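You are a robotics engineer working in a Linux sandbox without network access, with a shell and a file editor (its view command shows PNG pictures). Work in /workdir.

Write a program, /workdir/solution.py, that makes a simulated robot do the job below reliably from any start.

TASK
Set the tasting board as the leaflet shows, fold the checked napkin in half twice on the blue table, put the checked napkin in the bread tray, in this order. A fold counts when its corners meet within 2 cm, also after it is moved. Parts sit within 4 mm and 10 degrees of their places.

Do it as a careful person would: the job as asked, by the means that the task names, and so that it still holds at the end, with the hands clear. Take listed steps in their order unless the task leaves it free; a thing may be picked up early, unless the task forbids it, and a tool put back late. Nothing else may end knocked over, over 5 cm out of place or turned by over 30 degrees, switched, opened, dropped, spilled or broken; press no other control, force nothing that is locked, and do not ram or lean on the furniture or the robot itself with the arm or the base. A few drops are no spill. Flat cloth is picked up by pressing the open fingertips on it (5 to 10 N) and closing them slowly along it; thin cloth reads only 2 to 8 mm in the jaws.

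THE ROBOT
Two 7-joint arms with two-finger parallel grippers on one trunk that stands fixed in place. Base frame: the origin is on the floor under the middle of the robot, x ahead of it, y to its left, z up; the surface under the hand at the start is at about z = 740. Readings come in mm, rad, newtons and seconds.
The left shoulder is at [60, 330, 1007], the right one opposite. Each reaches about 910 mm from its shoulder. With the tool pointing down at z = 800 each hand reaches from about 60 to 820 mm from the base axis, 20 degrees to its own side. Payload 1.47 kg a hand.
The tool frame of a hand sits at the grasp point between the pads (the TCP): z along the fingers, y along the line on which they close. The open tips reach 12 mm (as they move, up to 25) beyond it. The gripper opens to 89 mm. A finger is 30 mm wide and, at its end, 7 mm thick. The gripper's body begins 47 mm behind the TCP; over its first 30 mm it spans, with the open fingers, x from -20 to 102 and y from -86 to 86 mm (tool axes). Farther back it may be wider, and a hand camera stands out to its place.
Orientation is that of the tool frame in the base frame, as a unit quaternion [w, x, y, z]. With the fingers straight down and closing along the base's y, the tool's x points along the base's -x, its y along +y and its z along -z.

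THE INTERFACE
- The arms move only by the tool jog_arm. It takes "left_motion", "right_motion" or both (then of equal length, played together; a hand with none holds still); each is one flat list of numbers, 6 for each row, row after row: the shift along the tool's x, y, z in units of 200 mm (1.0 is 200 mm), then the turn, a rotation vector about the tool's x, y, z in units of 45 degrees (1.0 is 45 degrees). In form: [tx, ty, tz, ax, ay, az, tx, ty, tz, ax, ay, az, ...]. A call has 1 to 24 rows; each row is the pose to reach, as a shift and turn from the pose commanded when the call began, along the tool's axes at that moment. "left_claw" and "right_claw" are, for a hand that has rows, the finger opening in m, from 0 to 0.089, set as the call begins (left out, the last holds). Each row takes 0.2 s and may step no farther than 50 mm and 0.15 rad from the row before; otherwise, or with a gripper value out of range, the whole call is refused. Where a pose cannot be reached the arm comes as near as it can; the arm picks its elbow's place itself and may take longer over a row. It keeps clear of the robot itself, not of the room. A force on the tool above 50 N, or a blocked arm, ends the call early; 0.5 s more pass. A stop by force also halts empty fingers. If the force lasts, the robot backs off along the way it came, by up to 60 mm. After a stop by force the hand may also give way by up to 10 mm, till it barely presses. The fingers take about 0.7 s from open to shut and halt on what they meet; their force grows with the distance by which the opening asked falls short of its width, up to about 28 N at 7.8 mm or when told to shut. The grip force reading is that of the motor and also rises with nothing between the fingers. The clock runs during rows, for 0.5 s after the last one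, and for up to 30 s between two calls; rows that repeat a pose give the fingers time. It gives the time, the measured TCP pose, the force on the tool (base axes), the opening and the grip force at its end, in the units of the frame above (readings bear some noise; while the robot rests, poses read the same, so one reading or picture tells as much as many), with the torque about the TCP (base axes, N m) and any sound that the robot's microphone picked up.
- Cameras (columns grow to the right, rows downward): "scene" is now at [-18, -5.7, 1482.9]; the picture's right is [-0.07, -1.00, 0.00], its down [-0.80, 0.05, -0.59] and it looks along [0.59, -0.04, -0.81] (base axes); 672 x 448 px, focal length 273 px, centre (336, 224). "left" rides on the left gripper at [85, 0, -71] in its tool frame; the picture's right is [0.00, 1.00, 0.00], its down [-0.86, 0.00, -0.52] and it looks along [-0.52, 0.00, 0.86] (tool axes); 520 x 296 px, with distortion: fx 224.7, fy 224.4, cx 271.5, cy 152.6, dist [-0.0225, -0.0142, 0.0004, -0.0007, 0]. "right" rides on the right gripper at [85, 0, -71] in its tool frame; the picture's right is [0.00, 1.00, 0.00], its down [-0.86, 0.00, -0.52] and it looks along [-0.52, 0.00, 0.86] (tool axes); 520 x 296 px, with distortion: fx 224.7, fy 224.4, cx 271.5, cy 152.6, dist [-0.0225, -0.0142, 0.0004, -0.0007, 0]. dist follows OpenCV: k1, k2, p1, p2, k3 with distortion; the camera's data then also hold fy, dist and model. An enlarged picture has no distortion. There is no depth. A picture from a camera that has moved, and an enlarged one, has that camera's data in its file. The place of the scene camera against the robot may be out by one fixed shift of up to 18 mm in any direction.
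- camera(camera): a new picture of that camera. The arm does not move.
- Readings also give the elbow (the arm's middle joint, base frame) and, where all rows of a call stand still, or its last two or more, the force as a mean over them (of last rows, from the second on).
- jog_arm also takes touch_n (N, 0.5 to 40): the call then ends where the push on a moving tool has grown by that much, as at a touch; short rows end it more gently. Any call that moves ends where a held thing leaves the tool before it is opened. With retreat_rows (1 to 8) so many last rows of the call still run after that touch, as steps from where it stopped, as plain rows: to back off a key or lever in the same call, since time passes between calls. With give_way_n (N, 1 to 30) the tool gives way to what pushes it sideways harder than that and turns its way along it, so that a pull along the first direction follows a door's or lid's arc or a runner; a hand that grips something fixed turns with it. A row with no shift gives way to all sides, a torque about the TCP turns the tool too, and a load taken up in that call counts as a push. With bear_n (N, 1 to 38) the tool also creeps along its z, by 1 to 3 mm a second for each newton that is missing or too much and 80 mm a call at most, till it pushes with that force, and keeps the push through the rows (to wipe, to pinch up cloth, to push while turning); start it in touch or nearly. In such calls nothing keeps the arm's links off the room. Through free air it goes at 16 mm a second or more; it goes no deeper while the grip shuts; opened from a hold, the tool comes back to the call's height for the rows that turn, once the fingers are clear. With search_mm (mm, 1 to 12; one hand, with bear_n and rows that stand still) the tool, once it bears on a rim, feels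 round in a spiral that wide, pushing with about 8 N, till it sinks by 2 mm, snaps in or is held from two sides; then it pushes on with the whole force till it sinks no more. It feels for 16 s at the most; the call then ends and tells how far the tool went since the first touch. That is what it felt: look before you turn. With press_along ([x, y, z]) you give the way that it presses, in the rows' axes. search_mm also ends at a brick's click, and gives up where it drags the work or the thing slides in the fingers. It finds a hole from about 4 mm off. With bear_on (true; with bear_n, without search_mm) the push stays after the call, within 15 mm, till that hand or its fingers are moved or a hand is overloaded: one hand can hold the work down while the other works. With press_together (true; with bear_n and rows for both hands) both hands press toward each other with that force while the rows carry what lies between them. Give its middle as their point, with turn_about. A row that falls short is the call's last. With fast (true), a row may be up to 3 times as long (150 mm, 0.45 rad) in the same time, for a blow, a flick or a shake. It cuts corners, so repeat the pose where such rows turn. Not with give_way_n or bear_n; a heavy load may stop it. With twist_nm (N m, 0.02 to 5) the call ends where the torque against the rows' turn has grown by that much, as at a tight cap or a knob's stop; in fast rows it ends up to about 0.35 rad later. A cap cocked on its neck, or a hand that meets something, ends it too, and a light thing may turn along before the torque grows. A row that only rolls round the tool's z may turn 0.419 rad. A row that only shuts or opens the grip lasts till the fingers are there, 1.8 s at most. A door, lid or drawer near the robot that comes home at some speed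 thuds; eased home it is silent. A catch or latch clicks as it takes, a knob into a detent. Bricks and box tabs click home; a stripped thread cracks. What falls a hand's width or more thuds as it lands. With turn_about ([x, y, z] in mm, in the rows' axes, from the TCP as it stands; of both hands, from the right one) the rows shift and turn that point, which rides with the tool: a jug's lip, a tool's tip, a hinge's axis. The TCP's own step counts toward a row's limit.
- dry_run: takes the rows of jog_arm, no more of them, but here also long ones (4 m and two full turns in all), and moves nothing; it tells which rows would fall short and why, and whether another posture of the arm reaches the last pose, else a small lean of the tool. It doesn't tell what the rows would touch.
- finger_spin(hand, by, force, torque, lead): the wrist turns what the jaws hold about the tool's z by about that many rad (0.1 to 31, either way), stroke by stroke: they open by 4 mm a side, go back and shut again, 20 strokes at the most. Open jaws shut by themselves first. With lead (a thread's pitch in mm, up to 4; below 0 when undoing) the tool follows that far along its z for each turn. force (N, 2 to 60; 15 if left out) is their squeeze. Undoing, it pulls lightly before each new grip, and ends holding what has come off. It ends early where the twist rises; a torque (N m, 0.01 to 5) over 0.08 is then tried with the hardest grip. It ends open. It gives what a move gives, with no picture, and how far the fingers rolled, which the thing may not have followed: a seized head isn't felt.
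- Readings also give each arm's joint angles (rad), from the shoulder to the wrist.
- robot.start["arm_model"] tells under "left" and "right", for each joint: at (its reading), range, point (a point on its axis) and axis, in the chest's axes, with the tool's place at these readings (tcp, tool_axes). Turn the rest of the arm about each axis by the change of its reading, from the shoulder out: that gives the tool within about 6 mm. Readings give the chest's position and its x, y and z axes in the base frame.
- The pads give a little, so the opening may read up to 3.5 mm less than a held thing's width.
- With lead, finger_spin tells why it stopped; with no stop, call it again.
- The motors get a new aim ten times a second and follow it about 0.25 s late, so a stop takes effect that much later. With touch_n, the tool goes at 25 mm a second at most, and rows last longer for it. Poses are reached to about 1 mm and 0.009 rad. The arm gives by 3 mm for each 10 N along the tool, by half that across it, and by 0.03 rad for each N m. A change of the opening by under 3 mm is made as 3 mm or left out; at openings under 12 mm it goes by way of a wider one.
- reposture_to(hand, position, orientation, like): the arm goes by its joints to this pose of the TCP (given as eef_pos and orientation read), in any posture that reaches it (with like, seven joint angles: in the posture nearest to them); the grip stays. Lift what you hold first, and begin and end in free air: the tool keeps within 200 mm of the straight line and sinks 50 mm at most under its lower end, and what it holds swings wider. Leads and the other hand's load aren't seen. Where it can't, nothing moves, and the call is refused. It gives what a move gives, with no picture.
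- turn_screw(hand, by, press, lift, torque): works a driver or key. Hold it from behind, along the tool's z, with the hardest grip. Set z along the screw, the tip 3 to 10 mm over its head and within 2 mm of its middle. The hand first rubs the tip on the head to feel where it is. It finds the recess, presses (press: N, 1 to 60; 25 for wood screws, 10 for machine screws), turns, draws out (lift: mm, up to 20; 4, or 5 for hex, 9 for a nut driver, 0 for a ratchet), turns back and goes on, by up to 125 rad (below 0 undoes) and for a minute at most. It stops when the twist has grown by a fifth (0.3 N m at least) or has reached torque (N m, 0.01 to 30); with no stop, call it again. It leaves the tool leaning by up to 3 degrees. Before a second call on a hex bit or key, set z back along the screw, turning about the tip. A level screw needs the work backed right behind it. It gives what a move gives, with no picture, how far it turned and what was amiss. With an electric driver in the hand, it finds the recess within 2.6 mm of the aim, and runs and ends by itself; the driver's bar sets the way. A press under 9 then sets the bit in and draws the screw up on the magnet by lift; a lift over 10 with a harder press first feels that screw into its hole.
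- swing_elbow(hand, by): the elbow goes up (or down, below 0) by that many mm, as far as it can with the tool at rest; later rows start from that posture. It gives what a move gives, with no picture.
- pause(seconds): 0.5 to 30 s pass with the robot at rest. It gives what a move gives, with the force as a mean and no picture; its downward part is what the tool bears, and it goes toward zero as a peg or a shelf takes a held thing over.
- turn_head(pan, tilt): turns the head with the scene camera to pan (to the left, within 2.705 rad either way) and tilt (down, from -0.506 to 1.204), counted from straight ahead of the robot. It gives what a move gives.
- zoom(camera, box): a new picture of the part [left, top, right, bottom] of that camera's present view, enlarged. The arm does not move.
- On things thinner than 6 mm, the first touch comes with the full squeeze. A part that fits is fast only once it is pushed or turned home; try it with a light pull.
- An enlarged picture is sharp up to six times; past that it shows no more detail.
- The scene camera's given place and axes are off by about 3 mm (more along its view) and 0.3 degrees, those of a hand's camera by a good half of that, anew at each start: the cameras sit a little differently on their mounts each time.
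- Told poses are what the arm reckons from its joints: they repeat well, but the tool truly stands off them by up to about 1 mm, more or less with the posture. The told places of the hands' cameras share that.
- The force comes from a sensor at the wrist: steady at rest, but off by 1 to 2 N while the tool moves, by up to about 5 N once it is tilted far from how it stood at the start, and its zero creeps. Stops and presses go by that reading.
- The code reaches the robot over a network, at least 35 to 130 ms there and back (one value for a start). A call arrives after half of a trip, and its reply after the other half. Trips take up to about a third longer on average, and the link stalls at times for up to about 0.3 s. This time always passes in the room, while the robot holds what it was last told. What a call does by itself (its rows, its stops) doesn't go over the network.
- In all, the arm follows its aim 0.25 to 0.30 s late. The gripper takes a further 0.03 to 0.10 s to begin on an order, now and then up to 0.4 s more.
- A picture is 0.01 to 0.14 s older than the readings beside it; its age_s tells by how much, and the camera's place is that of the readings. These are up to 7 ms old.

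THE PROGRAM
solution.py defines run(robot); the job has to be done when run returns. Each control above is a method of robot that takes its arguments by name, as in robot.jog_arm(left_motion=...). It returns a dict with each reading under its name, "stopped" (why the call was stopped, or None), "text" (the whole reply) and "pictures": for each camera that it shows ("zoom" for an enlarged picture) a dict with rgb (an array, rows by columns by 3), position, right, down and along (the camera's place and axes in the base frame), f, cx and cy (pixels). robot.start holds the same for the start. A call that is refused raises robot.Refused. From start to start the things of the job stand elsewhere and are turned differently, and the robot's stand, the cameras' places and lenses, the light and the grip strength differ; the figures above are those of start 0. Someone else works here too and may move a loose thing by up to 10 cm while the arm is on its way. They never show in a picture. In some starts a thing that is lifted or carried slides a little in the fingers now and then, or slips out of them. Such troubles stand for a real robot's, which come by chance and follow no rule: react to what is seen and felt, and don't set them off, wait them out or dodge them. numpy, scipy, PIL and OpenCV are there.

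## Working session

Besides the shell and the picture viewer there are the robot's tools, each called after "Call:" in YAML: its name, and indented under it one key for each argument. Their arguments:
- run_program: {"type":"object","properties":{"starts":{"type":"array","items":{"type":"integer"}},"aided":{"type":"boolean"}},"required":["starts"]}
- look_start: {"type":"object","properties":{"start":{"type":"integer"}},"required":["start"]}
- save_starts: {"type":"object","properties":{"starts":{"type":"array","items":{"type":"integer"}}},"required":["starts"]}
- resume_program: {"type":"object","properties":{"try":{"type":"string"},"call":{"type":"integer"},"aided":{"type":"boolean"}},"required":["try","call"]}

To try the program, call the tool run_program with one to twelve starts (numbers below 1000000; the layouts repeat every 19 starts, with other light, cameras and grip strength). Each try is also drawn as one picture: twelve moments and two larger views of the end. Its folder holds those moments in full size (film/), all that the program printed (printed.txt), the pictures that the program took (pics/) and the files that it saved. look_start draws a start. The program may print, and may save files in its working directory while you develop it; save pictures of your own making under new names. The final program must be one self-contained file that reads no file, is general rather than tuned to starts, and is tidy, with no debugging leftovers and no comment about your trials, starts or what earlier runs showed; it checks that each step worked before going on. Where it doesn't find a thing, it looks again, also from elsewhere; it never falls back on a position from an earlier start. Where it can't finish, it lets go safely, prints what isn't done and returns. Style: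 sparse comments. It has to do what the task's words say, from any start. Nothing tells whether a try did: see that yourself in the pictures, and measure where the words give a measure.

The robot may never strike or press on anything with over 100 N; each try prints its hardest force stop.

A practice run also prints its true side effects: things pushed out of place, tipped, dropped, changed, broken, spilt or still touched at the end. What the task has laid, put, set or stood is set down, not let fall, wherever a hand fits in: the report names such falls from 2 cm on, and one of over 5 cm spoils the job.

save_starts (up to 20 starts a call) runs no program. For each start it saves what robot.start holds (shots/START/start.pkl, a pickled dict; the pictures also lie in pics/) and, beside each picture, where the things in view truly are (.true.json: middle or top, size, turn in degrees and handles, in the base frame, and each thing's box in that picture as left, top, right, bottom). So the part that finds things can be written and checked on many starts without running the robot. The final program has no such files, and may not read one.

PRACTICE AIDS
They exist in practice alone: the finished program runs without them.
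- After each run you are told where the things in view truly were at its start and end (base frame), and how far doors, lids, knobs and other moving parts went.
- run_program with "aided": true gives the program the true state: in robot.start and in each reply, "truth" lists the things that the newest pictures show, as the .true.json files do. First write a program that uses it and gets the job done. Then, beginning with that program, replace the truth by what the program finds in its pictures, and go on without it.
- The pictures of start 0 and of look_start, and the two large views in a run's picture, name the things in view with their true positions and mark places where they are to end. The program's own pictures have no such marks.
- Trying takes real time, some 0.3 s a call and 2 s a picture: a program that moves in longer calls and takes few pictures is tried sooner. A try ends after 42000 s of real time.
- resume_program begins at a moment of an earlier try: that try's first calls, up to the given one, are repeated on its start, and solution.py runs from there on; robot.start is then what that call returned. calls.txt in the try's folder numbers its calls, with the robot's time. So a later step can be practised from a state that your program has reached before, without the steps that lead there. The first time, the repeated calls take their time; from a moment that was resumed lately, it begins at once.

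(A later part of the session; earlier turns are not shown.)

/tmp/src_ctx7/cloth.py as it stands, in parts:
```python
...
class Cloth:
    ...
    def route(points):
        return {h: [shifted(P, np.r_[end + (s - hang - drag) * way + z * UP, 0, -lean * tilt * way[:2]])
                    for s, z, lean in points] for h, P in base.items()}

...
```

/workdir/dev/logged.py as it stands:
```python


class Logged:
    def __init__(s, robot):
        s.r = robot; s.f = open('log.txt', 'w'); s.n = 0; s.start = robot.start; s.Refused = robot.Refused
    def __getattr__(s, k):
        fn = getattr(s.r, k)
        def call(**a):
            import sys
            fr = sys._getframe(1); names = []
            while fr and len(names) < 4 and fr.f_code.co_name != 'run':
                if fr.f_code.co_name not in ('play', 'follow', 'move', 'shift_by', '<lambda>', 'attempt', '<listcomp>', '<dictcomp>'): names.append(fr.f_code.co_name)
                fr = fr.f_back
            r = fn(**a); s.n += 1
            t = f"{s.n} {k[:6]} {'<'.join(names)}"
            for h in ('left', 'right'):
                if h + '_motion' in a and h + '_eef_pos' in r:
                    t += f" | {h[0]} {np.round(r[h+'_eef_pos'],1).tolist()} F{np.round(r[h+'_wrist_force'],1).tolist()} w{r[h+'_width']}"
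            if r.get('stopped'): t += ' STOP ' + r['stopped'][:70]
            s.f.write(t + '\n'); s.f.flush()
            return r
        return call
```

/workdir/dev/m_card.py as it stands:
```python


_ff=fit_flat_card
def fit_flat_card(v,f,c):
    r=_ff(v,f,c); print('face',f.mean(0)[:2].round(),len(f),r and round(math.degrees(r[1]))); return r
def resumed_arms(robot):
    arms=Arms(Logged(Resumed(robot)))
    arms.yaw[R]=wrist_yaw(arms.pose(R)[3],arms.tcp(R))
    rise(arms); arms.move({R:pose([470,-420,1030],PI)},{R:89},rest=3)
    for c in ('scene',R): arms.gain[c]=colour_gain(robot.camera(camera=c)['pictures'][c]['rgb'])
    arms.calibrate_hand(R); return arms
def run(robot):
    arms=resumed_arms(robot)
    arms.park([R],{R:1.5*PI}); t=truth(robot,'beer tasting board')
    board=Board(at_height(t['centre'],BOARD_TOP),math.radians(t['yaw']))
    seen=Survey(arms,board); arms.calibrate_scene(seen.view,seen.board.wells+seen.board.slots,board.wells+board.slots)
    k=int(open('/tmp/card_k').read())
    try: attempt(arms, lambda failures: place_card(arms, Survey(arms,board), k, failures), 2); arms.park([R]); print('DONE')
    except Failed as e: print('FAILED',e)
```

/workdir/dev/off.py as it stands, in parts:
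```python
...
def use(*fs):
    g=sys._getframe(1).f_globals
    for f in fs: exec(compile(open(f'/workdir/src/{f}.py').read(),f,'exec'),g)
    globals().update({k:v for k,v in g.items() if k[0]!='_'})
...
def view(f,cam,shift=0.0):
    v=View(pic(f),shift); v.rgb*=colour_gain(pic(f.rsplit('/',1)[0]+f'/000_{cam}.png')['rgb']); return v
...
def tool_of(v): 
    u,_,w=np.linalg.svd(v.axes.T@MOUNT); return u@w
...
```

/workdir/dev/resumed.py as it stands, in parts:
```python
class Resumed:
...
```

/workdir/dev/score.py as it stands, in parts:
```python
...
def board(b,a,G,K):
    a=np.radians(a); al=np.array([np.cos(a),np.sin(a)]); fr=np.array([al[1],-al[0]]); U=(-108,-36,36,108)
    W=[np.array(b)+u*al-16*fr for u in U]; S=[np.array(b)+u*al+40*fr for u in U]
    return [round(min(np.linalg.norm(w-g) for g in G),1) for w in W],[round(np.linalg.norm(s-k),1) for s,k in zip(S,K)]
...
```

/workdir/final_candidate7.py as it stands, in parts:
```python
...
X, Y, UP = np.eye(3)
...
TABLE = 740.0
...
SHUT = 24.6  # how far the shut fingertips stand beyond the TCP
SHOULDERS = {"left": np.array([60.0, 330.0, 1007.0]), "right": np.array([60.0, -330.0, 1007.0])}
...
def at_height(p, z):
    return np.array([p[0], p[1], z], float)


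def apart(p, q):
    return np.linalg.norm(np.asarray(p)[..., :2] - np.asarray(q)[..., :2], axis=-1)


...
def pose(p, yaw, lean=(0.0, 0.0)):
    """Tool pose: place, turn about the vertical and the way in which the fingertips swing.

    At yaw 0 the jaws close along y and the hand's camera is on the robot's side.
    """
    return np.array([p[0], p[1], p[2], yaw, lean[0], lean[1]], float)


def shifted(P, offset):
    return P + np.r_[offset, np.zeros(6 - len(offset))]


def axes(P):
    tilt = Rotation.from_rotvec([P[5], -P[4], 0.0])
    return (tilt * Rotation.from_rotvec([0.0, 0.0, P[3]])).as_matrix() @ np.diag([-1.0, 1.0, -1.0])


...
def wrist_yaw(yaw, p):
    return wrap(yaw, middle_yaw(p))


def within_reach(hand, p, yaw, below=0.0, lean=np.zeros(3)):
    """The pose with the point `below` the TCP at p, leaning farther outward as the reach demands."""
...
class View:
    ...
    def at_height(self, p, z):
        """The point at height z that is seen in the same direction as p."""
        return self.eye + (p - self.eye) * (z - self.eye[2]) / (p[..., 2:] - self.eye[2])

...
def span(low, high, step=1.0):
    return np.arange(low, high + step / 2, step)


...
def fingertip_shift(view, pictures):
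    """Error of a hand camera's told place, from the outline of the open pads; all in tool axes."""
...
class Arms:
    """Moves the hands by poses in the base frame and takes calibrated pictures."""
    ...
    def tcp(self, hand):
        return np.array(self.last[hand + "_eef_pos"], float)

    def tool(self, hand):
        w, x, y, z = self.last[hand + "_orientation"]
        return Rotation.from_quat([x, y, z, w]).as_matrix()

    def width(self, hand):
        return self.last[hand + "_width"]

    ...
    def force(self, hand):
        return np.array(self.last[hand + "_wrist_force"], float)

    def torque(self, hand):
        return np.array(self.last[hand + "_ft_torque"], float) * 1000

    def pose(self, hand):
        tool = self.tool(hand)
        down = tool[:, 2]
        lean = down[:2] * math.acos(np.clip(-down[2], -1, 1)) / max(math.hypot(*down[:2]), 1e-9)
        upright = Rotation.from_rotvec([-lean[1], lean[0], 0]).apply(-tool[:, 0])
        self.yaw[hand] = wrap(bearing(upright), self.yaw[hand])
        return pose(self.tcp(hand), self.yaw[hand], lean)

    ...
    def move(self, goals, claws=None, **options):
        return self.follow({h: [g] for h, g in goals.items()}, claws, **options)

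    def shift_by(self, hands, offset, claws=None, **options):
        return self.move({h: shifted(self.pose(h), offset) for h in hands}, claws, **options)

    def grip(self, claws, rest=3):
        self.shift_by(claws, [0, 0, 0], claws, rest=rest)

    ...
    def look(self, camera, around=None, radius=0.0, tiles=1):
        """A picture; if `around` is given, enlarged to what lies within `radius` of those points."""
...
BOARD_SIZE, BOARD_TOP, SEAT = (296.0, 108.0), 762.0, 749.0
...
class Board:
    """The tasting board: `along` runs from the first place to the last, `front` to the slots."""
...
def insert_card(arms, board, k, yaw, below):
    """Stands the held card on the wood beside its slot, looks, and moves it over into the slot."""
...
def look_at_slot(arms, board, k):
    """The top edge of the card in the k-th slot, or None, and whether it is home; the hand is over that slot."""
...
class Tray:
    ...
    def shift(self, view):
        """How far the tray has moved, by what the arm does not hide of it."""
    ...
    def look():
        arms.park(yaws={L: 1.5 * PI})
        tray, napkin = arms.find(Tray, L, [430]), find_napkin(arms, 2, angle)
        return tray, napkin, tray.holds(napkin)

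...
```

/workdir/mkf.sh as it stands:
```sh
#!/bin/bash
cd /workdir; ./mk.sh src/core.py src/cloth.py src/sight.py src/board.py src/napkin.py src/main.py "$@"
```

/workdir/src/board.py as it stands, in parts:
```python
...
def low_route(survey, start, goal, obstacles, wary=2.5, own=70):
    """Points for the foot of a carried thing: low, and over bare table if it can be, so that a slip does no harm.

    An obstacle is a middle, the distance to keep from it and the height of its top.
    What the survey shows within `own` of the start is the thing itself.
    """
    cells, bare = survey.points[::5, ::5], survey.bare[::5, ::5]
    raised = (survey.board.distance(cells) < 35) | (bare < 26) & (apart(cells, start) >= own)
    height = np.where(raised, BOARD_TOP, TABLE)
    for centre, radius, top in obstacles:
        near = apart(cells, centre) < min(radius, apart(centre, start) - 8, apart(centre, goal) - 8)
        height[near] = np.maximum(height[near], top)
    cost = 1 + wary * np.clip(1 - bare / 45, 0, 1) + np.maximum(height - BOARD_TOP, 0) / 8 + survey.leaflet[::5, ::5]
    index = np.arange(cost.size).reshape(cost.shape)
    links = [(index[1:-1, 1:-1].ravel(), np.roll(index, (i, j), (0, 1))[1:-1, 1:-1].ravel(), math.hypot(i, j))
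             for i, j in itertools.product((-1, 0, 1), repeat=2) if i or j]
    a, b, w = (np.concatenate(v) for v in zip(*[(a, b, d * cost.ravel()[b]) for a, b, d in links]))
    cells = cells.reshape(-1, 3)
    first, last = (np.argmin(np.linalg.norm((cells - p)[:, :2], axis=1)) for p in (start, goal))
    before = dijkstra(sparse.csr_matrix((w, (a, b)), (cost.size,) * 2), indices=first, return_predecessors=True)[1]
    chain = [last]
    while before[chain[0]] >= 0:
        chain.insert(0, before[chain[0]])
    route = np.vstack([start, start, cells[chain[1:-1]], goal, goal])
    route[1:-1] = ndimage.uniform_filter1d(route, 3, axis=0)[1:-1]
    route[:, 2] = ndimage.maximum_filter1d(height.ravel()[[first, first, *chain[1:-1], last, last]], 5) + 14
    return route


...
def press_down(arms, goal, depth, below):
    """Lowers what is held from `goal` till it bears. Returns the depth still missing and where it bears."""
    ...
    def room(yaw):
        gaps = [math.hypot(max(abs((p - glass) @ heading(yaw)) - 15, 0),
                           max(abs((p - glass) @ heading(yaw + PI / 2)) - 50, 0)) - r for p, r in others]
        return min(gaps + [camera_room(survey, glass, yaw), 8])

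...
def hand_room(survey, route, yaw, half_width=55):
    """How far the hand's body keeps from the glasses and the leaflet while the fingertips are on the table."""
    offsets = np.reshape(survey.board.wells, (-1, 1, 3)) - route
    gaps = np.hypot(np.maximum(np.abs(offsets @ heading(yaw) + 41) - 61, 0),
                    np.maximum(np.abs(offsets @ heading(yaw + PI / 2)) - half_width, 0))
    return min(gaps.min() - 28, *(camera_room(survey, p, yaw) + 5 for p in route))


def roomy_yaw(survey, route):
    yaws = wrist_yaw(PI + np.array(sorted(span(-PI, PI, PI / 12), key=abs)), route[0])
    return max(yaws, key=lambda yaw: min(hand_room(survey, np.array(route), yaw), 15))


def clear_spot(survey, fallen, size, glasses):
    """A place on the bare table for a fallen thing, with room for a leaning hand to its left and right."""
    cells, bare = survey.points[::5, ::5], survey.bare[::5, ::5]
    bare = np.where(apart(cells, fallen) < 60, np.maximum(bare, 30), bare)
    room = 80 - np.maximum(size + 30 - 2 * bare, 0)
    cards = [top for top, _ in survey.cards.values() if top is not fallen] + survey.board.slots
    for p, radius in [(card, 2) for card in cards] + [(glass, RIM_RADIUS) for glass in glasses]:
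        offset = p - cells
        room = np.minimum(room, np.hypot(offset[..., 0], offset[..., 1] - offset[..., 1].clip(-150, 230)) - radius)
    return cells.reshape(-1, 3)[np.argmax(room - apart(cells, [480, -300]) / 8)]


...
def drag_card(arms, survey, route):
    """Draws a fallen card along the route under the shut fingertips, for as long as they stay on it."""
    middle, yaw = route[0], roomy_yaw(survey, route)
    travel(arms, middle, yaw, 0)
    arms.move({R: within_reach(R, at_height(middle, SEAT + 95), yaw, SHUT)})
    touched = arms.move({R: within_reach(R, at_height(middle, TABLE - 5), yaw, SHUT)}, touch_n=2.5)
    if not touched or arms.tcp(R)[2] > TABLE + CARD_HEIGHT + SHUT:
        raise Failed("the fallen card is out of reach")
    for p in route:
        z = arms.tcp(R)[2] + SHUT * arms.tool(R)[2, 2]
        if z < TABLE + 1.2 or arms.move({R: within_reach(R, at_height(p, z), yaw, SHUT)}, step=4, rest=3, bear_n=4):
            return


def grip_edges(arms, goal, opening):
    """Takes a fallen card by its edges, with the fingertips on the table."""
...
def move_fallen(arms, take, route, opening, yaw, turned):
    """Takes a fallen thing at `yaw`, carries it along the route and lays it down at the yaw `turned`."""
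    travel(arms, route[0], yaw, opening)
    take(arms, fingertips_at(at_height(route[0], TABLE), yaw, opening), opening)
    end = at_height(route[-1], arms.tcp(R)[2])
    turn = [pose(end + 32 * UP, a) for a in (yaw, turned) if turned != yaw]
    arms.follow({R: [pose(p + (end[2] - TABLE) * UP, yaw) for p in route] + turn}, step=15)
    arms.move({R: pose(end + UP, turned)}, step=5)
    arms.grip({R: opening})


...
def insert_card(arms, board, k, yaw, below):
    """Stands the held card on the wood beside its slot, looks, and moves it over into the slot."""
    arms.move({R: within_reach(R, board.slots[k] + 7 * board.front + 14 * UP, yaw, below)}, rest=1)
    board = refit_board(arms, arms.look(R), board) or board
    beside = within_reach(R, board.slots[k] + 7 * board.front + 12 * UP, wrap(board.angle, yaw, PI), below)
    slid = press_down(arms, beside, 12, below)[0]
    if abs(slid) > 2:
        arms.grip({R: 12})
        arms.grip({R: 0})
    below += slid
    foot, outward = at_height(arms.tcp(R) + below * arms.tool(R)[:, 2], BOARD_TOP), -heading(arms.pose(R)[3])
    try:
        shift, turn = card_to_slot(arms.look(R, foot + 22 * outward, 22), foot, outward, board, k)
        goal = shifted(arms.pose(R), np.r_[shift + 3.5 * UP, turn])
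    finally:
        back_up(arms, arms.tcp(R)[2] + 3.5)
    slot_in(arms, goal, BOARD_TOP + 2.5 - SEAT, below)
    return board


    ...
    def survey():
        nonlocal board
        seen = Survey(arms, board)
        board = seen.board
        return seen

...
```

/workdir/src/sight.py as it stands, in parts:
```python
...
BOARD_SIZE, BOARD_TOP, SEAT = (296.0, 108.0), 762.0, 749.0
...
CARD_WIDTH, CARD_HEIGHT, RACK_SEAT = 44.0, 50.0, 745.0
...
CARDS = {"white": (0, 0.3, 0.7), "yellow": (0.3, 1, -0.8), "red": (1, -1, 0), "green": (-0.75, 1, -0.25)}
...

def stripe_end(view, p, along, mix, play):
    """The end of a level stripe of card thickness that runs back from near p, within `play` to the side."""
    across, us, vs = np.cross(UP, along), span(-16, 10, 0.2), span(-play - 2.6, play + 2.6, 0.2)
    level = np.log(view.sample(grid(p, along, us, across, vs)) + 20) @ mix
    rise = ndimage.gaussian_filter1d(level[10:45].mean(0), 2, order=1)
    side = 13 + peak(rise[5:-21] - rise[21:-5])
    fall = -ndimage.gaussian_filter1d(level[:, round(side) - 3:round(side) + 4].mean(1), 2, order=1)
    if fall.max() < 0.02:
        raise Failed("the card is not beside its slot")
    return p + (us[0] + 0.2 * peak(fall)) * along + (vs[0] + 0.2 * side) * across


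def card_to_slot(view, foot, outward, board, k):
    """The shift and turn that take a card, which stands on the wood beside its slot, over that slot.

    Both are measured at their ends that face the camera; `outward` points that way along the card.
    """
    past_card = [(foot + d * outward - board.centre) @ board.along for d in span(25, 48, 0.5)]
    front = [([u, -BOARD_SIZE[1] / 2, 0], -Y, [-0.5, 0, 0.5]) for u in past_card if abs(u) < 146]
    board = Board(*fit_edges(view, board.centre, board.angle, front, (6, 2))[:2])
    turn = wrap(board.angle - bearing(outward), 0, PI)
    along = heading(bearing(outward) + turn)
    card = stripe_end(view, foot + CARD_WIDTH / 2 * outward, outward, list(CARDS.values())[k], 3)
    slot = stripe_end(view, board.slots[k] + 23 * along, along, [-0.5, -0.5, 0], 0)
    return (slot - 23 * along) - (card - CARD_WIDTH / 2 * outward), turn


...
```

```bash
cd /workdir && python - <<'E'
import re
def sub(f,a,b):
    s=open(f).read(); assert s.count(a)==1,(f,a,s.count(a)); open(f,'w').write(s.replace(a,b))
B,S='src/board.py','src/sight.py'
sub(B,"""    cost = 1 + wary * np.clip(1 - bare / 45, 0, 1) + np.maximum(height - BOARD_TOP, 0) / 8 + survey.leaflet[::5, ::5]
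""","""    cost = 1 + wary * np.clip(1 - bare / 45, 0, 1) + wary ** 2 * np.maximum(height - BOARD_TOP, 0) / 50
    cost += survey.leaflet[::5, ::5]
""")
sub(B,"""    return cells.reshape(-1, 3)[np.argmax(room - apart(cells, [480, -300]) / 8)]
""","""    room[apart(cells + 210 * Y, SHOULDERS[R]) > 670] = -np.inf
    return cells.reshape(-1, 3)[np.argmax(room - apart(cells, [480, -300]) / 8)]
""")
sub(B,'''for as long as they stay on it."""
    middle, yaw = route[0], roomy_yaw(survey, route)
''','''while they stay on it and have room."""
    middle, yaw = route[0], roomy_yaw(survey, route[:10])
    least = min(hand_room(survey, route[:1], yaw) - 4, 0)
''')
sub(B,"""    for p in route:
        z = arms.tcp(R)[2] + SHUT * arms.tool(R)[2, 2]
        if z < TABLE + 1.2 or arms.move({R: within_reach(R, at_height(p, z), yaw, SHUT)}, step=4, rest=3, bear_n=4):
            return
""","""    for p in route:
        z = arms.tcp(R)[2] + SHUT * arms.tool(R)[2, 2]
        if z < TABLE + 1.2 or p[2] > BOARD_TOP + 20 or hand_room(survey, p[None], yaw) < least:
            return
        if arms.move({R: within_reach(R, at_height(p, z), yaw, SHUT)}, step=4, rest=3, bear_n=4):
            return
""")
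sub(B,"""    end = at_height(route[-1], arms.tcp(R)[2])
    turn = [""","""    end = at_height(route[-1], arms.tcp(R)[2])
    arms.shift_by([R], [0, 0, 0], rest=8, give_way_n=3)  # frees a finger that has closed on something fixed
    turn = [""")
sub(B,"""        arms.grip({R: 12})
        arms.grip({R: 0})
    below += slid
""","""        arms.grip({R: 12})
        arms.shift_by([R], slid * arms.tool(R)[:, 2], step=4, touch_n=3)
        arms.grip({R: 0})
        slid = press_down(arms, beside, 12, below)[0]
    below += slid
""")
sub(B,"arms.look(R, foot + 22 * outward, 22), foot","arms.look(R, foot + 19 * outward, 27), foot")
sub(S,"def stripe_end(view, p, along, mix, play):","def stripe_end(view, p, along, mix, play, reach=16):")
sub(S,"span(-16, 10, 0.2), span(-play","span(-reach, reach - 6, 0.2), span(-play")
sub(S,"""    card = stripe_end(view, foot + CARD_WIDTH / 2 * outward, outward, list(CARDS.values())[k], 3)
""","""    card = foot + CARD_WIDTH / 2 * outward
    for reach in (27, 16):
        card = stripe_end(view, card, outward, list(CARDS.values())[k], 3, reach)
""")
E
cat dev/common.py; cat > dev/m_t.py <<'E'


def run(robot):
    arms=Arms(Logged(Resumed(robot)))
    arms.yaw[R]=wrist_yaw(arms.pose(R)[3],arms.tcp(R))
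    def tell(n):
        print(n,'tcp',arms.pose(R).round(2).tolist(),arms.width(R),arms.force(R),arms.torque(R),[(t['centre'],t['tilt']) for t in robot.camera(camera=R)['truth'] if 'pale' in str(t)])
    arms.grip({R:36}); tell(0); print(arms.shift_by([R],[0,0,0],rest=8,give_way_n=3)); tell(1)
    for i in range(2):
        arms.shift_by([R],7*UP); tell(2+i)
    for i in range(2):
        arms.shift_by([R],12*X); tell(6+i)
E
./mkf.sh dev/logged.py dev/resumed.py dev/m_t.py
```

```text
def variant(n):
    import os
    k=0
    while True:
        try: os.close(os.open(f'/tmp/variant_{k}',os.O_CREAT|os.O_EXCL)); return k%n
        except FileExistsError: k+=1
def truth(robot,name):
    for t in robot.camera(camera='scene')['truth']:
        if t['name']==name: return t
def corners(robot): return np.array(truth(robot,'checked napkin')['own_corners'],float)
def report(robot,tag,d,c):
    C=corners(robot); m=C.mean(0); I=lambda v:np.round(v).astype(int).tolist()
    print(tag,'d',I((C-m)@d),'c',I((C-m)@c),'z',I(C[:,2]-741),'SPREAD',round(max(np.linalg.norm(p-q) for p in C for q in C))); return C
def local(robot,tag,S,d,c):
    C=corners(robot)-S; print(tag,[[int(round(p@d+180)),int(round(p@c+90)),int(p[2])] for p in C]); return C
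def tips(p,yaw,lean=(0,0),opening=0):
    P=pose(p,yaw,lean); return shifted(P,-axes(P)[:,2]*tip_reach(opening))
class Resumed:
    def __init__(s, robot):
        s.r = robot; pics = {c: robot.camera(camera=c)['pictures'][c] for c in ('scene', 'left', 'right')}
        s.start = dict(robot.pause(seconds=0.5), pictures=pics)
    def __getattr__(s, k): return getattr(s.r, k)
```

Call:
resume_program:
  try: "195_start266"
  call: 248
  aided: true

```text
start 266: the program ran to its end; ended at 342 s after 16 calls; force stops 0; side effects: beer card1 is still touched; picture: runs/200_start266/film.png
truly, at the start (base frame, mm): beer tasting board middle [652.0, -414.0, 751.0], turned -76.0 degrees; tasting glass middle [509.0, -237.0, 784.0], turned 14.0 degrees; wheat beer card middle [370.0, -408.0, 770.0], turned -90.0 degrees; tasting glass middle [485.0, -345.0, 784.0], turned -122.0 degrees; pale beer card middle [370.0, -275.0, 770.0], turned -90.0 degrees; tasting glass middle [328.0, -417.0, 784.0], turned -3.0 degrees; amber beer card middle [370.0, -474.0, 770.0], turned -90.0 degrees; tasting glass middle [508.0, -478.0, 784.0], turned 24.0 degrees; hoppy beer card middle [370.0, -342.0, 770.0], turned -90.0 degrees; checked napkin middle [516.0, 5.0, 740.0], its own corners [[325.0, 186.0, 741.0], [338.0, -176.0, 741.0], [698.0, -170.0, 741.0], [685.0, 193.0, 741.0]], 100% lying open; blue table top [645.0, -30.0, 740.0], turned -90.0 degrees; bread tray top [602.0, 366.0, 745.0], turned -98.0 degrees; bread tray middle [602.0, 366.0, 755.0], turned -98.0 degrees
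truly, at the end (base frame, mm): beer tasting board middle [652.0, -414.0, 751.0], turned -76.0 degrees; tasting glass middle [642.0, -304.0, 793.0], turned 13.0 degrees; pale beer card middle [422.0, -257.0, 766.0], turned -77.0 degrees; tasting glass middle [693.0, -515.0, 793.0], turned 97.0 degrees; amber beer card middle [370.0, -474.0, 770.0], turned -90.0 degrees; tasting glass middle [676.0, -446.0, 793.0], turned 24.0 degrees; hoppy beer card middle [370.0, -342.0, 770.0], turned -90.0 degrees; checked napkin middle [516.0, 5.0, 740.0], its own corners [[325.0, 186.0, 741.0], [338.0, -176.0, 741.0], [698.0, -170.0, 741.0], [685.0, 193.0, 741.0]], 100% lying open; blue table top [645.0, -30.0, 740.0], turned -90.0 degrees; bread tray top [602.0, 366.0, 745.0], turned -98.0 degrees; domed lid middle [530.0, 835.0, 748.0], turned -90.0 degrees
0 tcp [394.8, -255.6, 763.4, 3.4, -0.0, 0.0] 44.0 [-7.  20.5  5.3] [ 270. -100. -340.] [([399.0, -256.0, 752.0], 70)]
None
1 tcp [394.5, -255.5, 763.6, 3.39, 0.0, 0.0] 44.0 [1.  1.9 0.2] [ 70. -10. -50.] [([398.0, -256.0, 752.0], 70)]
2 tcp [393.4, -255.4, 769.7, 3.39, 0.0, 0.0] 44.0 [-0.7  3.9 -2.8] [  30. -120.  -80.] [([397.0, -256.0, 758.0], 70)]
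3 tcp [393.9, -255.6, 777.0, 3.39, 0.0, 0.0] 44.0 [-0.5  4.4 -3.2] [ 50. -80. -90.] [([398.0, -256.0, 765.0], 70)]
6 tcp [406.7, -256.8, 778.0, 3.39, 0.0, 0.0] 44.0 [-0.5  0.1  0.3] [  0. -70. -10.] [([410.0, -257.0, 766.0], 70)]
7 tcp [418.0, -256.5, 777.6, 3.39, 0.0, 0.0] 44.0 [-0.2 -0.4 -0.7] [ 50. -30. -20.] [([422.0, -257.0, 766.0], 70)]
```

```bash
cd /workdir && cat > /tmp/a.py <<'E'
from off import *
use('core')
f0='runs/195_start272/pics/000_right.png'; v=view(f0,'right'); T=tool_of(v); v.eye=np.array([85.,0,-71]); v.axes=v.axes@T
print(fingertip_shift(v,[view(f,'right').rgb for f in (f0,f0.replace('000','015'))])[0].round(2).tolist())
E
SH=$(PYTHONPATH=dev:$PYTHONPATH python /tmp/a.py); echo $SH; cat > dev/m_t.py <<E


def run(robot):
    arms=Arms(Logged(Resumed(robot)))
    arms.yaw[R]=wrist_yaw(arms.pose(R)[3],arms.tcp(R)); arms.shift[R]=np.array($SH); arms.asked[R]=0
    def tell(n):
        print(n,'tcp',arms.pose(R).round(2).tolist(),arms.width(R),arms.force(R),[(t['centre'],t['tilt']) for t in robot.camera(camera=R)['truth'] if 'pale' in str(t)])
    global press_down, card_to_slot
    _p,_c=press_down,card_to_slot
    def press_down(*a):
        r=_p(*a); tell(round(r[0],1)); return r
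    def card_to_slot(*a):
        r=_c(*a); print(r); return r
    board=Board(np.array([534.,-565,762]),math.radians(-7.3))
    insert_card(arms,board,1,arms.pose(R)[3],58.0)
    lean = 0.08 * board.front
    arms.move({R: shifted(arms.pose(R), np.r_[(arms.tcp(R)[2] - SEAT - 6) * lean + 2 * UP, 0, -lean[:2]])}, rest=1)
    arms.grip({R: 13})
    print(look_at_slot(arms, board, 1)); tell('end')
E
./mkf.sh dev/logged.py dev/resumed.py dev/m_t.py
```

```text
[1.14, 2.24, -1.4]
```

Call:
resume_program:
  try: "195_start272"
  call: 214
  aided: true

```text
start 272: the program ran to its end; ended at 346 s after 44 calls; force stops 0; side effects: none; picture: runs/201_start272/film.png
truly, at the start (base frame, mm): beer tasting board middle [534.0, -565.0, 751.0], turned -7.0 degrees; tasting glass middle [562.0, -429.0, 784.0], turned 4.0 degrees; wheat beer card middle [320.0, -458.0, 770.0], turned -90.0 degrees; tasting glass middle [243.0, -266.0, 784.0], turned -96.0 degrees; pale beer card middle [320.0, -326.0, 770.0], turned -90.0 degrees; tasting glass middle [271.0, -534.0, 784.0], turned 89.0 degrees; amber beer card middle [320.0, -524.0, 770.0], turned -90.0 degrees; tasting glass middle [387.0, -284.0, 784.0], turned -137.0 degrees; hoppy beer card middle [320.0, -392.0, 770.0], turned -90.0 degrees; checked napkin middle [438.0, -51.0, 740.0], its own corners [[256.0, 139.0, 741.0], [251.0, -224.0, 741.0], [611.0, -235.0, 741.0], [616.0, 128.0, 741.0]], 100% lying open; blue table top [595.0, -80.0, 740.0], turned -90.0 degrees; bread tray top [493.0, 343.0, 745.0], turned -83.0 degrees
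truly, at the end (base frame, mm): beer tasting board middle [534.0, -565.0, 751.0], turned -7.0 degrees; tasting glass middle [572.0, -554.0, 793.0], turned 5.0 degrees; wheat beer card middle [422.0, -593.0, 774.0], turned -7.0 degrees; tasting glass middle [642.0, -562.0, 793.0], turned -91.0 degrees; pale beer card middle [494.0, -602.0, 774.0], turned -7.0 degrees; tasting glass middle [430.0, -535.0, 793.0], turned 89.0 degrees; amber beer card middle [320.0, -524.0, 770.0], turned -90.0 degrees; tasting glass middle [501.0, -543.0, 793.0], turned -138.0 degrees; hoppy beer card middle [320.0, -392.0, 770.0], turned -90.0 degrees; checked napkin middle [438.0, -51.0, 740.0], its own corners [[256.0, 139.0, 741.0], [251.0, -224.0, 741.0], [611.0, -235.0, 741.0], [616.0, 128.0, 741.0]], 100% lying open; blue table top [595.0, -80.0, 740.0], turned -90.0 degrees; bread tray top [493.0, 343.0, 745.0], turned -83.0 degrees; domed lid middle [480.0, 785.0, 748.0], turned -90.0 degrees; leaflet middle [834.0, -398.0, 873.0], turned -91.0 degrees; strawberry tiramisu cup middle [480.0, 875.0, 770.0], turned -50.0 degrees; bread tray middle [493.0, 343.0, 755.0], turned -83.0 degrees
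13.2 tcp [490.2, -606.8, 833.2, 3.01, -0.0, 0.0] 3.2 [-0.7  0.5  4.2] [([476.0, -602.0, 787.0], 6)]
-2.3 tcp [491.3, -607.5, 817.7, 3.01, 0.0, -0.0] 2.8 [1.  0.4 3.2] [([478.0, -606.0, 787.0], 0)]
(array([15.39250436,  5.41507371,  0.        ]), np.float64(0.005696474978514887))
11.9 tcp [507.0, -602.8, 817.6, 3.02, 0.0, -0.0] 2.8 [0.5 0.3 3.2] [([494.0, -601.0, 787.0], 0)]
-1.3 tcp [507.5, -602.6, 804.4, 3.02, 0.0, 0.0] 2.8 [-1.4  1.1  4.1] [([494.0, -601.0, 774.0], 0)]
((array([ 494.32239158, -602.54342074,  799.        ]), np.float64(-0.07493454910596764)), np.True_)
end tcp [491.9, -599.8, 847.3, 3.01, 0.0, -0.01] 22.1 [0.2 0.2 0.2] [([494.0, -602.0, 774.0], 5)]
```

```bash
cd /workdir && echo 1 > /tmp/card_k && sed -i 's/k, failures), 2)/k, failures), 3)/' dev/m_card.py && ./mkf.sh dev/logged.py dev/common.py dev/m_card.py
```

```text
(no output)
```

Call:
resume_program:
  try: "195_start272"
  call: 304
  aided: true

```text
start 272: the program ran to its end; ended at 1008 s after 385 calls; force stops 17, the hardest at 58 N; side effects: none; picture: runs/202_start272/film.png
truly, at the start (base frame, mm): beer tasting board middle [534.0, -565.0, 751.0], turned -7.0 degrees; tasting glass middle [562.0, -429.0, 784.0], turned 4.0 degrees; wheat beer card middle [320.0, -458.0, 770.0], turned -90.0 degrees; tasting glass middle [243.0, -266.0, 784.0], turned -96.0 degrees; pale beer card middle [320.0, -326.0, 770.0], turned -90.0 degrees; tasting glass middle [271.0, -534.0, 784.0], turned 89.0 degrees; amber beer card middle [320.0, -524.0, 770.0], turned -90.0 degrees; tasting glass middle [387.0, -284.0, 784.0], turned -137.0 degrees; hoppy beer card middle [320.0, -392.0, 770.0], turned -90.0 degrees; checked napkin middle [438.0, -51.0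, 740.0], its own corners [[256.0, 139.0, 741.0], [251.0, -224.0, 741.0], [611.0, -235.0, 741.0], [616.0, 128.0, 741.0]], 100% lying open; blue table top [595.0, -80.0, 740.0], turned -90.0 degrees; bread tray top [493.0, 343.0, 745.0], turned -83.0 degrees
truly, at the end (base frame, mm): beer tasting board middle [476.0, -609.0, 751.0], turned -12.0 degrees; tasting glass middle [515.0, -601.0, 793.0], turned 0.0 degrees; wheat beer card middle [361.0, -627.0, 774.0], turned -12.0 degrees; tasting glass middle [584.0, -614.0, 793.0], turned -96.0 degrees; pale beer card middle [285.0, -469.0, 741.0], turned 0.0 degrees; tasting glass middle [375.0, -572.0, 793.0], turned 85.0 degrees; amber beer card middle [320.0, -524.0, 770.0], turned -90.0 degrees; tasting glass middle [444.0, -585.0, 793.0], turned -142.0 degrees; hoppy beer card middle [320.0, -392.0, 770.0], turned -90.0 degrees; checked napkin middle [438.0, -51.0, 740.0], its own corners [[256.0, 139.0, 741.0], [251.0, -224.0, 741.0], [611.0, -235.0, 741.0], [616.0, 128.0, 741.0]], 100% lying open; blue table top [595.0, -80.0, 740.0], turned -90.0 degrees; bread tray top [493.0, 343.0, 745.0], turned -83.0 degrees; domed lid middle [480.0, 785.0, 748.0], turned -90.0 degrees; strawberry tiramisu cup middle [480.0, 875.0, 770.0], turned -50.0 degrees; bread tray middle [493.0, 343.0, 755.0], turned -83.0 degrees; domed lid middle [570.0, 785.0, 748.0], turned -90.0 degrees
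face [ 398. -655.] 1593 None
face [ 409. -636.] 2466 None
face [ 394. -666.] 2119 None
face [ 357. -672.] 1774 None
face [ 279. -643.] 1993 259
face [ 266. -506.] 1975 None
face [ 281. -481.] 1847 None
face [ 282. -479.] 1867 None
the yellow card cannot be laid flat; trying again
face [ 279. -469.] 1975 None
face [ 279. -470.] 1907 None
face [ 283. -467.] 1927 None
face [ 283. -466.] 1903 None
face [ 284. -465.] 1833 None
face [ 283. -464.] 1870 None
face [ 284. -463.] 1804 None
face [ 284. -463.] 1851 None
the yellow card cannot be laid flat; trying again
face [ 284. -470.] 1909 None
face [ 284. -472.] 1902 None
face [ 284. -471.] 1845 None
face [ 284. -469.] 1882 None
face [ 284. -467.] 1814 None
face [ 284. -467.] 1801 None
face [ 284. -467.] 1837 None
face [ 284. -466.] 1850 None
FAILED the yellow card cannot be laid flat
```

```bash
cd /workdir && sed -n '14,215p' runs/202_start272/log.txt | sed 's/<lay_card_ready<pick_card<place_card//; s/jog_ar //' | awk 'NR<75 || NR%2==0' | cut -c1-120
```

```text
14 zoom look<__init__
15 rise<search<place_card | r [260.4, -599.9, 960.1] F[0.5, 0.1, 0.2] w88.8
16 search<place_card | r [350.4, -559.5, 989.5] F[0.4, 0.1, 0.2] w88.8
17 camera look<search<place_card
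18 rise<travel<find_standing_card<pick_card | r [350.3, -559.6, 989.6] F[0.4, 0.0, 0.2] w88.8
19 travel<find_standing_card<pick_card<place_card | r [409.2, -633.6, 914.6] F[0.5, 0.2, 0.3] w21.6
20 view_from<find_standing_card<pick_card<place_card | r [408.6, -632.5, 870.0] F[0.4, 0.1, 0.4] w21.6
21 zoom look<view_from<find_standing_card<pick_card
22 view_from<find_standing_card<pick_card<place_card | r [410.9, -640.7, 870.1] F[0.4, 0.1, 0.3] w21.6
23 zoom look<view_from<find_standing_card<pick_card
24 rise<travel<look_down<look_at_card | r [410.9, -640.1, 914.9] F[0.3, 0.1, 0.1] w21.6
25 travel<look_down<look_at_card<lay_card_ready | r [409.6, -632.8, 915.2] F[0.4, 0.1, 0.3] w53.6
26 look_down<look_at_card<lay_card_ready<pick_card | r [419.1, -594.0, 879.9] F[0.3, -0.1, 0.2] w53.6
27 zoom look<look_down<look_at_card<lay_card_ready
28 rise<travel<drag_card<lay_card_ready | r [419.0, -594.7, 916.2] F[0.5, -0.2, 0.6] w53.6
29 travel<drag_card<lay_card_ready<pick_card | r [409.5, -636.3, 914.4] F[0.5, 0.3, 0.5] w0.0
30 drag_card | r [409.3, -635.0, 868.3] F[0.1, -0.1, 0.4] w0.0
31 drag_card | r [409.7, -636.2, 789.4] F[0.1, 0.2, 0.9] w0.0 STOP stopped in row 3 (right hand): the force on the tool 
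32 drag_card | r [410.0, -636.4, 789.2] F[0.6, 0.3, 3.6] w0.0
33 drag_card | r [406.5, -639.7, 789.2] F[0.6, 1.0, 4.6] w0.0
34 drag_card | r [398.9, -649.1, 789.1] F[0.1, 1.0, 4.9] w0.0
35 drag_card | r [389.6, -660.4, 789.1] F[1.4, 1.0, 3.3] w0.0
36 drag_card | r [380.3, -670.5, 784.4] F[-0.5, 0.2, 4.7] w0.0
37 drag_card | r [370.1, -676.2, 780.3] F[-1.0, 0.0, 4.0] w0.0
38 drag_card | r [360.0, -679.5, 773.7] F[0.2, 0.2, 0.2] w0.0
39 drag_card | r [350.2, -680.1, 764.5] F[0.2, 0.4, 1.1] w0.0
40 rise<travel<look_down<look_at_card | r [349.8, -679.3, 914.2] F[0.0, 0.2, 0.0] w0.0
41 travel<look_down<look_at_card<lay_card_ready | r [350.7, -680.4, 915.3] F[0.4, 0.1, 0.3] w53.6
42 look_down<look_at_card<lay_card_ready<pick_card | r [311.5, -669.3, 880.3] F[0.3, 0.1, 0.3] w53.6
43 zoom look<look_down<look_at_card<lay_card_ready
44 rise<travel<look_down<look_at_card | r [311.4, -669.8, 916.1] F[-0.2, 0.5, 0.5] w53.6
45 travel<look_down<look_at_card<lay_card_ready | r [395.2, -665.7, 913.6] F[0.4, 0.0, 0.3] w53.6
46 look_down<look_at_card<lay_card_ready<pick_card | r [381.8, -627.6, 880.3] F[0.3, 0.0, 0.3] w53.6
47 zoom look<look_down<look_at_card<lay_card_ready
48 rise<travel<drag_card<lay_card_ready | r [381.5, -627.4, 915.5] F[0.3, 0.1, 0.6] w53.6
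49 travel<drag_card<lay_card_ready<pick_card | r [395.3, -666.1, 914.9] F[0.4, 0.1, 0.4] w0.0
50 drag_card | r [394.0, -665.9, 868.5] F[0.4, 0.1, 0.5] w0.0
51 drag_card | r [394.2, -666.1, 788.3] F[0.0, -0.3, 0.9] w0.0 STOP stopped in row 3 (right hand): the force on the tool
52 drag_card | r [395.2, -665.8, 788.0] F[-0.8, -1.1, 3.8] w0.0
53 drag_card | r [389.6, -669.8, 785.5] F[-0.2, 0.3, 3.5] w0.0
54 drag_card | r [381.3, -675.7, 781.9] F[0.0, 0.3, 3.2] w0.0
55 drag_card | r [369.5, -679.9, 774.1] F[0.3, 0.2, 0.5] w0.0
56 drag_card | r [360.6, -680.1, 766.9] F[0.1, 0.4, 3.7] w0.0
57 drag_card | r [351.2, -679.8, 766.8] F[1.1, 0.2, 3.5] w0.0
58 drag_card | r [340.7, -679.8, 766.8] F[1.4, 0.6, 3.7] w0.0
59 drag_card | r [329.5, -680.7, 766.8] F[1.3, -0.2, 3.7] w0.0
60 drag_card | r [318.5, -676.0, 764.4] F[-0.8, 2.0, 5.5] w0.0
61 rise<travel<look_down<look_at_card | r [318.6, -675.9, 912.9] F[0.5, -0.1, 0.0] w0.0
62 travel<look_down<look_at_card<lay_card_ready | r [318.9, -675.9, 915.2] F[0.2, 0.1, 0.3] w54.1
63 look_down<look_at_card<lay_card_ready<pick_card | r [280.0, -665.4, 879.6] F[0.4, 0.1, 0.3] w54.1
64 zoom look<look_down<look_at_card<lay_card_ready
65 rise<travel<look_down<look_at_card | r [279.2, -665.7, 914.9] F[0.1, 0.2, 0.4] w54.1
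66 travel<look_down<look_at_card<lay_card_ready | r [357.2, -670.9, 915.2] F[0.3, -0.1, 0.0] w54.1
67 look_down<look_at_card<lay_card_ready<pick_card | r [317.3, -662.1, 880.7] F[0.3, 0.3, 0.5] w54.1
68 zoom look<look_down<look_at_card<lay_card_ready
69 rise<travel<drag_card<lay_card_ready | r [317.5, -662.3, 914.1] F[0.8, -0.1, 0.1] w54.1
70 travel<drag_card<lay_card_ready<pick_card | r [357.7, -671.8, 915.4] F[0.5, 0.0, 0.4] w0.0
71 drag_card | r [355.6, -672.8, 868.2] F[0.4, 0.0, 0.3] w0.0
72 drag_card | r [356.9, -672.4, 767.5] F[0.0, 0.0, 1.3] w0.0 STOP stopped in row 3 (right hand): the force on the tool 
73 drag_card | r [357.5, -672.0, 767.3] F[-0.8, -0.1, 4.5] w0.0
74 drag_card | r [355.2, -671.8, 767.1] F[0.9, 0.0, 4.4] w0.0
75 drag_card | r [349.1, -670.4, 767.1] F[1.0, 1.0, 5.1] w0.0
76 drag_card | r [339.5, -669.5, 767.4] F[0.4, 0.3, 3.4] w0.0
77 drag_card | r [330.1, -670.1, 767.4] F[0.6, 0.6, 4.0] w0.0
78 drag_card | r [320.1, -670.5, 767.1] F[1.6, 0.7, 4.9] w0.0
79 drag_card | r [309.5, -669.8, 767.1] F[0.5, 1.5, 5.9] w0.0
80 drag_card | r [299.6, -666.5, 767.2] F[1.1, -0.1, 3.3] w0.0
81 drag_card | r [289.9, -660.0, 767.1] F[1.3, 0.3, 3.5] w0.0
82 drag_card | r [280.4, -650.1, 767.1] F[0.3, 0.7, 5.9] w0.0
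83 drag_card | r [273.4, -640.5, 767.1] F[0.8, -0.9, 3.5] w0.0
84 rise<travel<look_down<look_at_card | r [272.3, -639.3, 913.7] F[0.5, 0.1, 0.3] w0.0
85 travel<look_down<look_at_card<lay_card_ready | r [274.4, -641.0, 914.6] F[0.3, 0.1, 0.1] w54.1
86 look_down<look_at_card<lay_card_ready<pick_card | r [238.8, -619.9, 880.2] F[0.5, 0.0, 0.3] w54.1
87 zoom look<look_down<look_at_card<lay_card_ready
89 travel<drag_card<lay_card_ready<pick_card | r [279.7, -644.0, 914.7] F[0.3, 0.0, 0.3] w0.0
91 drag_card | r [279.2, -644.4, 767.3] F[0.4, -0.2, 0.3] w0.0 STOP stopped in row 3 (right hand): the force on the tool
93 drag_card | r [276.9, -638.8, 767.3] F[-0.1, 0.0, 5.4] w0.0
95 drag_card | r [269.6, -619.9, 767.1] F[-0.8, 0.7, 6.5] w0.0
97 drag_card | r [269.9, -599.2, 767.3] F[0.0, -0.8, 3.8] w0.0
99 drag_card | r [269.6, -579.9, 767.3] F[-0.2, -0.7, 3.6] w0.0
101 drag_card | r [267.3, -560.1, 767.3] F[1.1, -0.7, 3.5] w0.0
103 drag_card | r [259.6, -539.9, 767.3] F[0.5, -1.0, 3.9] w0.0
105 drag_card | r [259.9, -520.2, 767.2] F[0.1, -0.6, 3.9] w0.0
107 drag_card | r [263.2, -499.7, 767.0] F[-0.2, -0.9, 3.9] w0.0
109 travel<look_down<look_at_card<lay_card_ready | r [263.6, -500.2, 915.9] F[0.7, 0.0, 0.2] w54.1
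111 zoom look<look_down<look_at_card<lay_card_ready
113 travel<drag_card<lay_card_ready<pick_card | r [266.6, -506.8, 914.5] F[0.6, -0.1, 0.0] w0.0
115 drag_card | r [266.5, -506.0, 767.2] F[0.8, -0.4, 1.2] w0.0 STOP stopped in row 3 (right hand): the force on the too
117 drag_card | r [267.7, -504.1, 767.2] F[0.1, -0.5, 3.4] w0.0
119 drag_card | r [273.4, -489.8, 767.1] F[-1.0, -1.5, 6.4] w0.0
121 drag_card | r [289.2, -472.5, 767.3] F[-0.9, 0.1, 4.1] w0.0
123 drag_card | r [291.6, -471.7, 767.8] F[-2.5, -1.1, 2.0] w0.0 STOP stopped in row 5 (right hand): the force on the to
125 travel<look_down<look_at_card<lay_card_ready | r [292.5, -472.2, 915.4] F[0.8, -0.8, 0.3] w54.1
127 zoom look<look_down<look_at_card<lay_card_ready
129 travel<drag_card<lay_card_ready<pick_card | r [281.5, -482.3, 914.5] F[0.3, 0.2, 0.2] w0.0
131 drag_card | r [282.1, -482.3, 767.3] F[0.5, -0.6, 1.8] w0.0 STOP stopped in row 3 (right hand): the force on the too
133 drag_card | r [283.8, -477.8, 767.2] F[0.1, -1.1, 3.6] w0.0
135 drag_card | r [291.3, -472.6, 767.4] F[-18.1, -10.5, 1.5] w0.0
137 rise<travel<look_down<look_at_card | r [291.0, -471.8, 914.6] F[0.5, -0.2, -0.2] w0.0
139 look_down<look_at_card<lay_card_ready<pick_card | r [250.9, -472.8, 879.0] F[0.9, -0.2, 0.2] w54.1
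141 rise<travel<drag_card<lay_card_ready | r [250.5, -472.6, 915.8] F[0.5, -0.3, 0.3] w54.1
143 drag_card | r [281.6, -479.0, 868.6] F[0.9, -0.2, 0.3] w0.0
145 drag_card | r [282.0, -478.8, 767.1] F[0.5, 0.0, 3.7] w0.0
147 drag_card | r [290.2, -472.2, 767.4] F[0.2, 0.1, 3.4] w0.0
149 drag_card | r [291.6, -471.7, 768.0] F[-2.4, -1.4, 2.4] w0.0 STOP stopped in row 6 (right hand): the force on the to
151 grip<make_safe | r [289.6, -470.0, 768.0] F[-6.0, 1.9, 5.1] w23.7
153 park<__init__ | r [260.2, -600.0, 960.3] F[0.8, 0.0, 0.4] w23.9
155 zoom look<__init__
157 zoom look<__init__
159 rise<travel<place_card | r [260.1, -600.0, 960.3] F[0.8, -0.3, 0.2] w23.9
161 look_at_slot<place_card | r [432.0, -641.9, 846.2] F[0.7, -0.2, 0.0] w20.7
163 zoom look<look_at_slot<place_card
165 travel<find_standing_card<pick_card<place_card | r [262.8, -447.5, 915.4] F[0.7, -0.2, 0.3] w20.7
167 zoom look<view_from<find_standing_card<pick_card
169 zoom look<view_from<find_standing_card<pick_card
171 travel<look_down<look_at_card<lay_card_ready | r [262.7, -447.5, 914.4] F[1.0, -0.2, 0.3] w54.1
173 zoom look<look_down<look_at_card<lay_card_ready
175 travel<look_down<look_at_card<lay_card_ready | r [280.1, -469.4, 914.2] F[0.8, -0.3, 0.2] w54.1
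177 zoom look<look_down<look_at_card<lay_card_ready
179 travel<drag_card<lay_card_ready<pick_card | r [279.1, -470.4, 914.5] F[1.3, -0.3, 0.5] w0.0
181 drag_card | r [280.0, -470.7, 767.6] F[0.6, -0.1, 0.4] w0.0 STOP stopped in row 3 (right hand): the force on the too
183 drag_card | r [281.7, -469.1, 767.3] F[-0.1, -0.3, 3.9] w0.0
185 drag_card | r [292.2, -467.6, 767.4] F[-14.2, -8.4, 3.0] w0.0
187 rise<travel<look_down<look_at_card | r [293.1, -466.3, 915.5] F[0.7, -0.4, 0.3] w0.0
189 look_down<look_at_card<lay_card_ready<pick_card | r [252.3, -467.3, 880.2] F[0.9, -0.3, 0.4] w54.1
191 rise<travel<drag_card<lay_card_ready | r [252.5, -467.5, 915.1] F[0.8, -0.1, -0.1] w54.1
193 drag_card | r [282.6, -467.1, 868.3] F[1.0, -0.1, 0.1] w0.0
195 drag_card | r [282.4, -467.1, 767.1] F[0.6, -0.2, 3.6] w0.0
197 drag_card | r [291.5, -469.3, 767.1] F[-1.1, -0.5, 3.7] w0.0
199 drag_card | r [292.2, -467.4, 767.6] F[-2.5, -1.6, 2.3] w0.0 STOP stopped in row 5 (right hand): the force on the to
201 travel<look_down<look_at_card<lay_card_ready | r [291.7, -467.3, 914.8] F[0.8, -0.3, 0.0] w54.1
203 zoom look<look_down<look_at_card<lay_card_ready
205 travel<drag_card<lay_card_ready<pick_card | r [283.8, -466.5, 915.5] F[0.8, -0.2, 0.2] w0.0
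207 drag_card | r [283.2, -466.9, 767.3] F[-3.4, 0.3, 9.7] w0.0 STOP stopped in row 3 (right hand): the force on the too
209 drag_card | r [285.2, -467.0, 767.0] F[-0.1, 0.3, 4.0] w0.0
211 drag_card | r [292.1, -467.3, 767.5] F[-16.5, -10.1, 3.6] w0.0
213 rise<travel<look_down<look_at_card | r [292.2, -465.9, 914.0] F[0.7, -0.4, 0.4] w0.0
215 look_down<look_at_card<lay_card_ready<pick_card | r [252.3, -466.4, 880.1] F[0.8, -0.1, 0.2] w54.1
```

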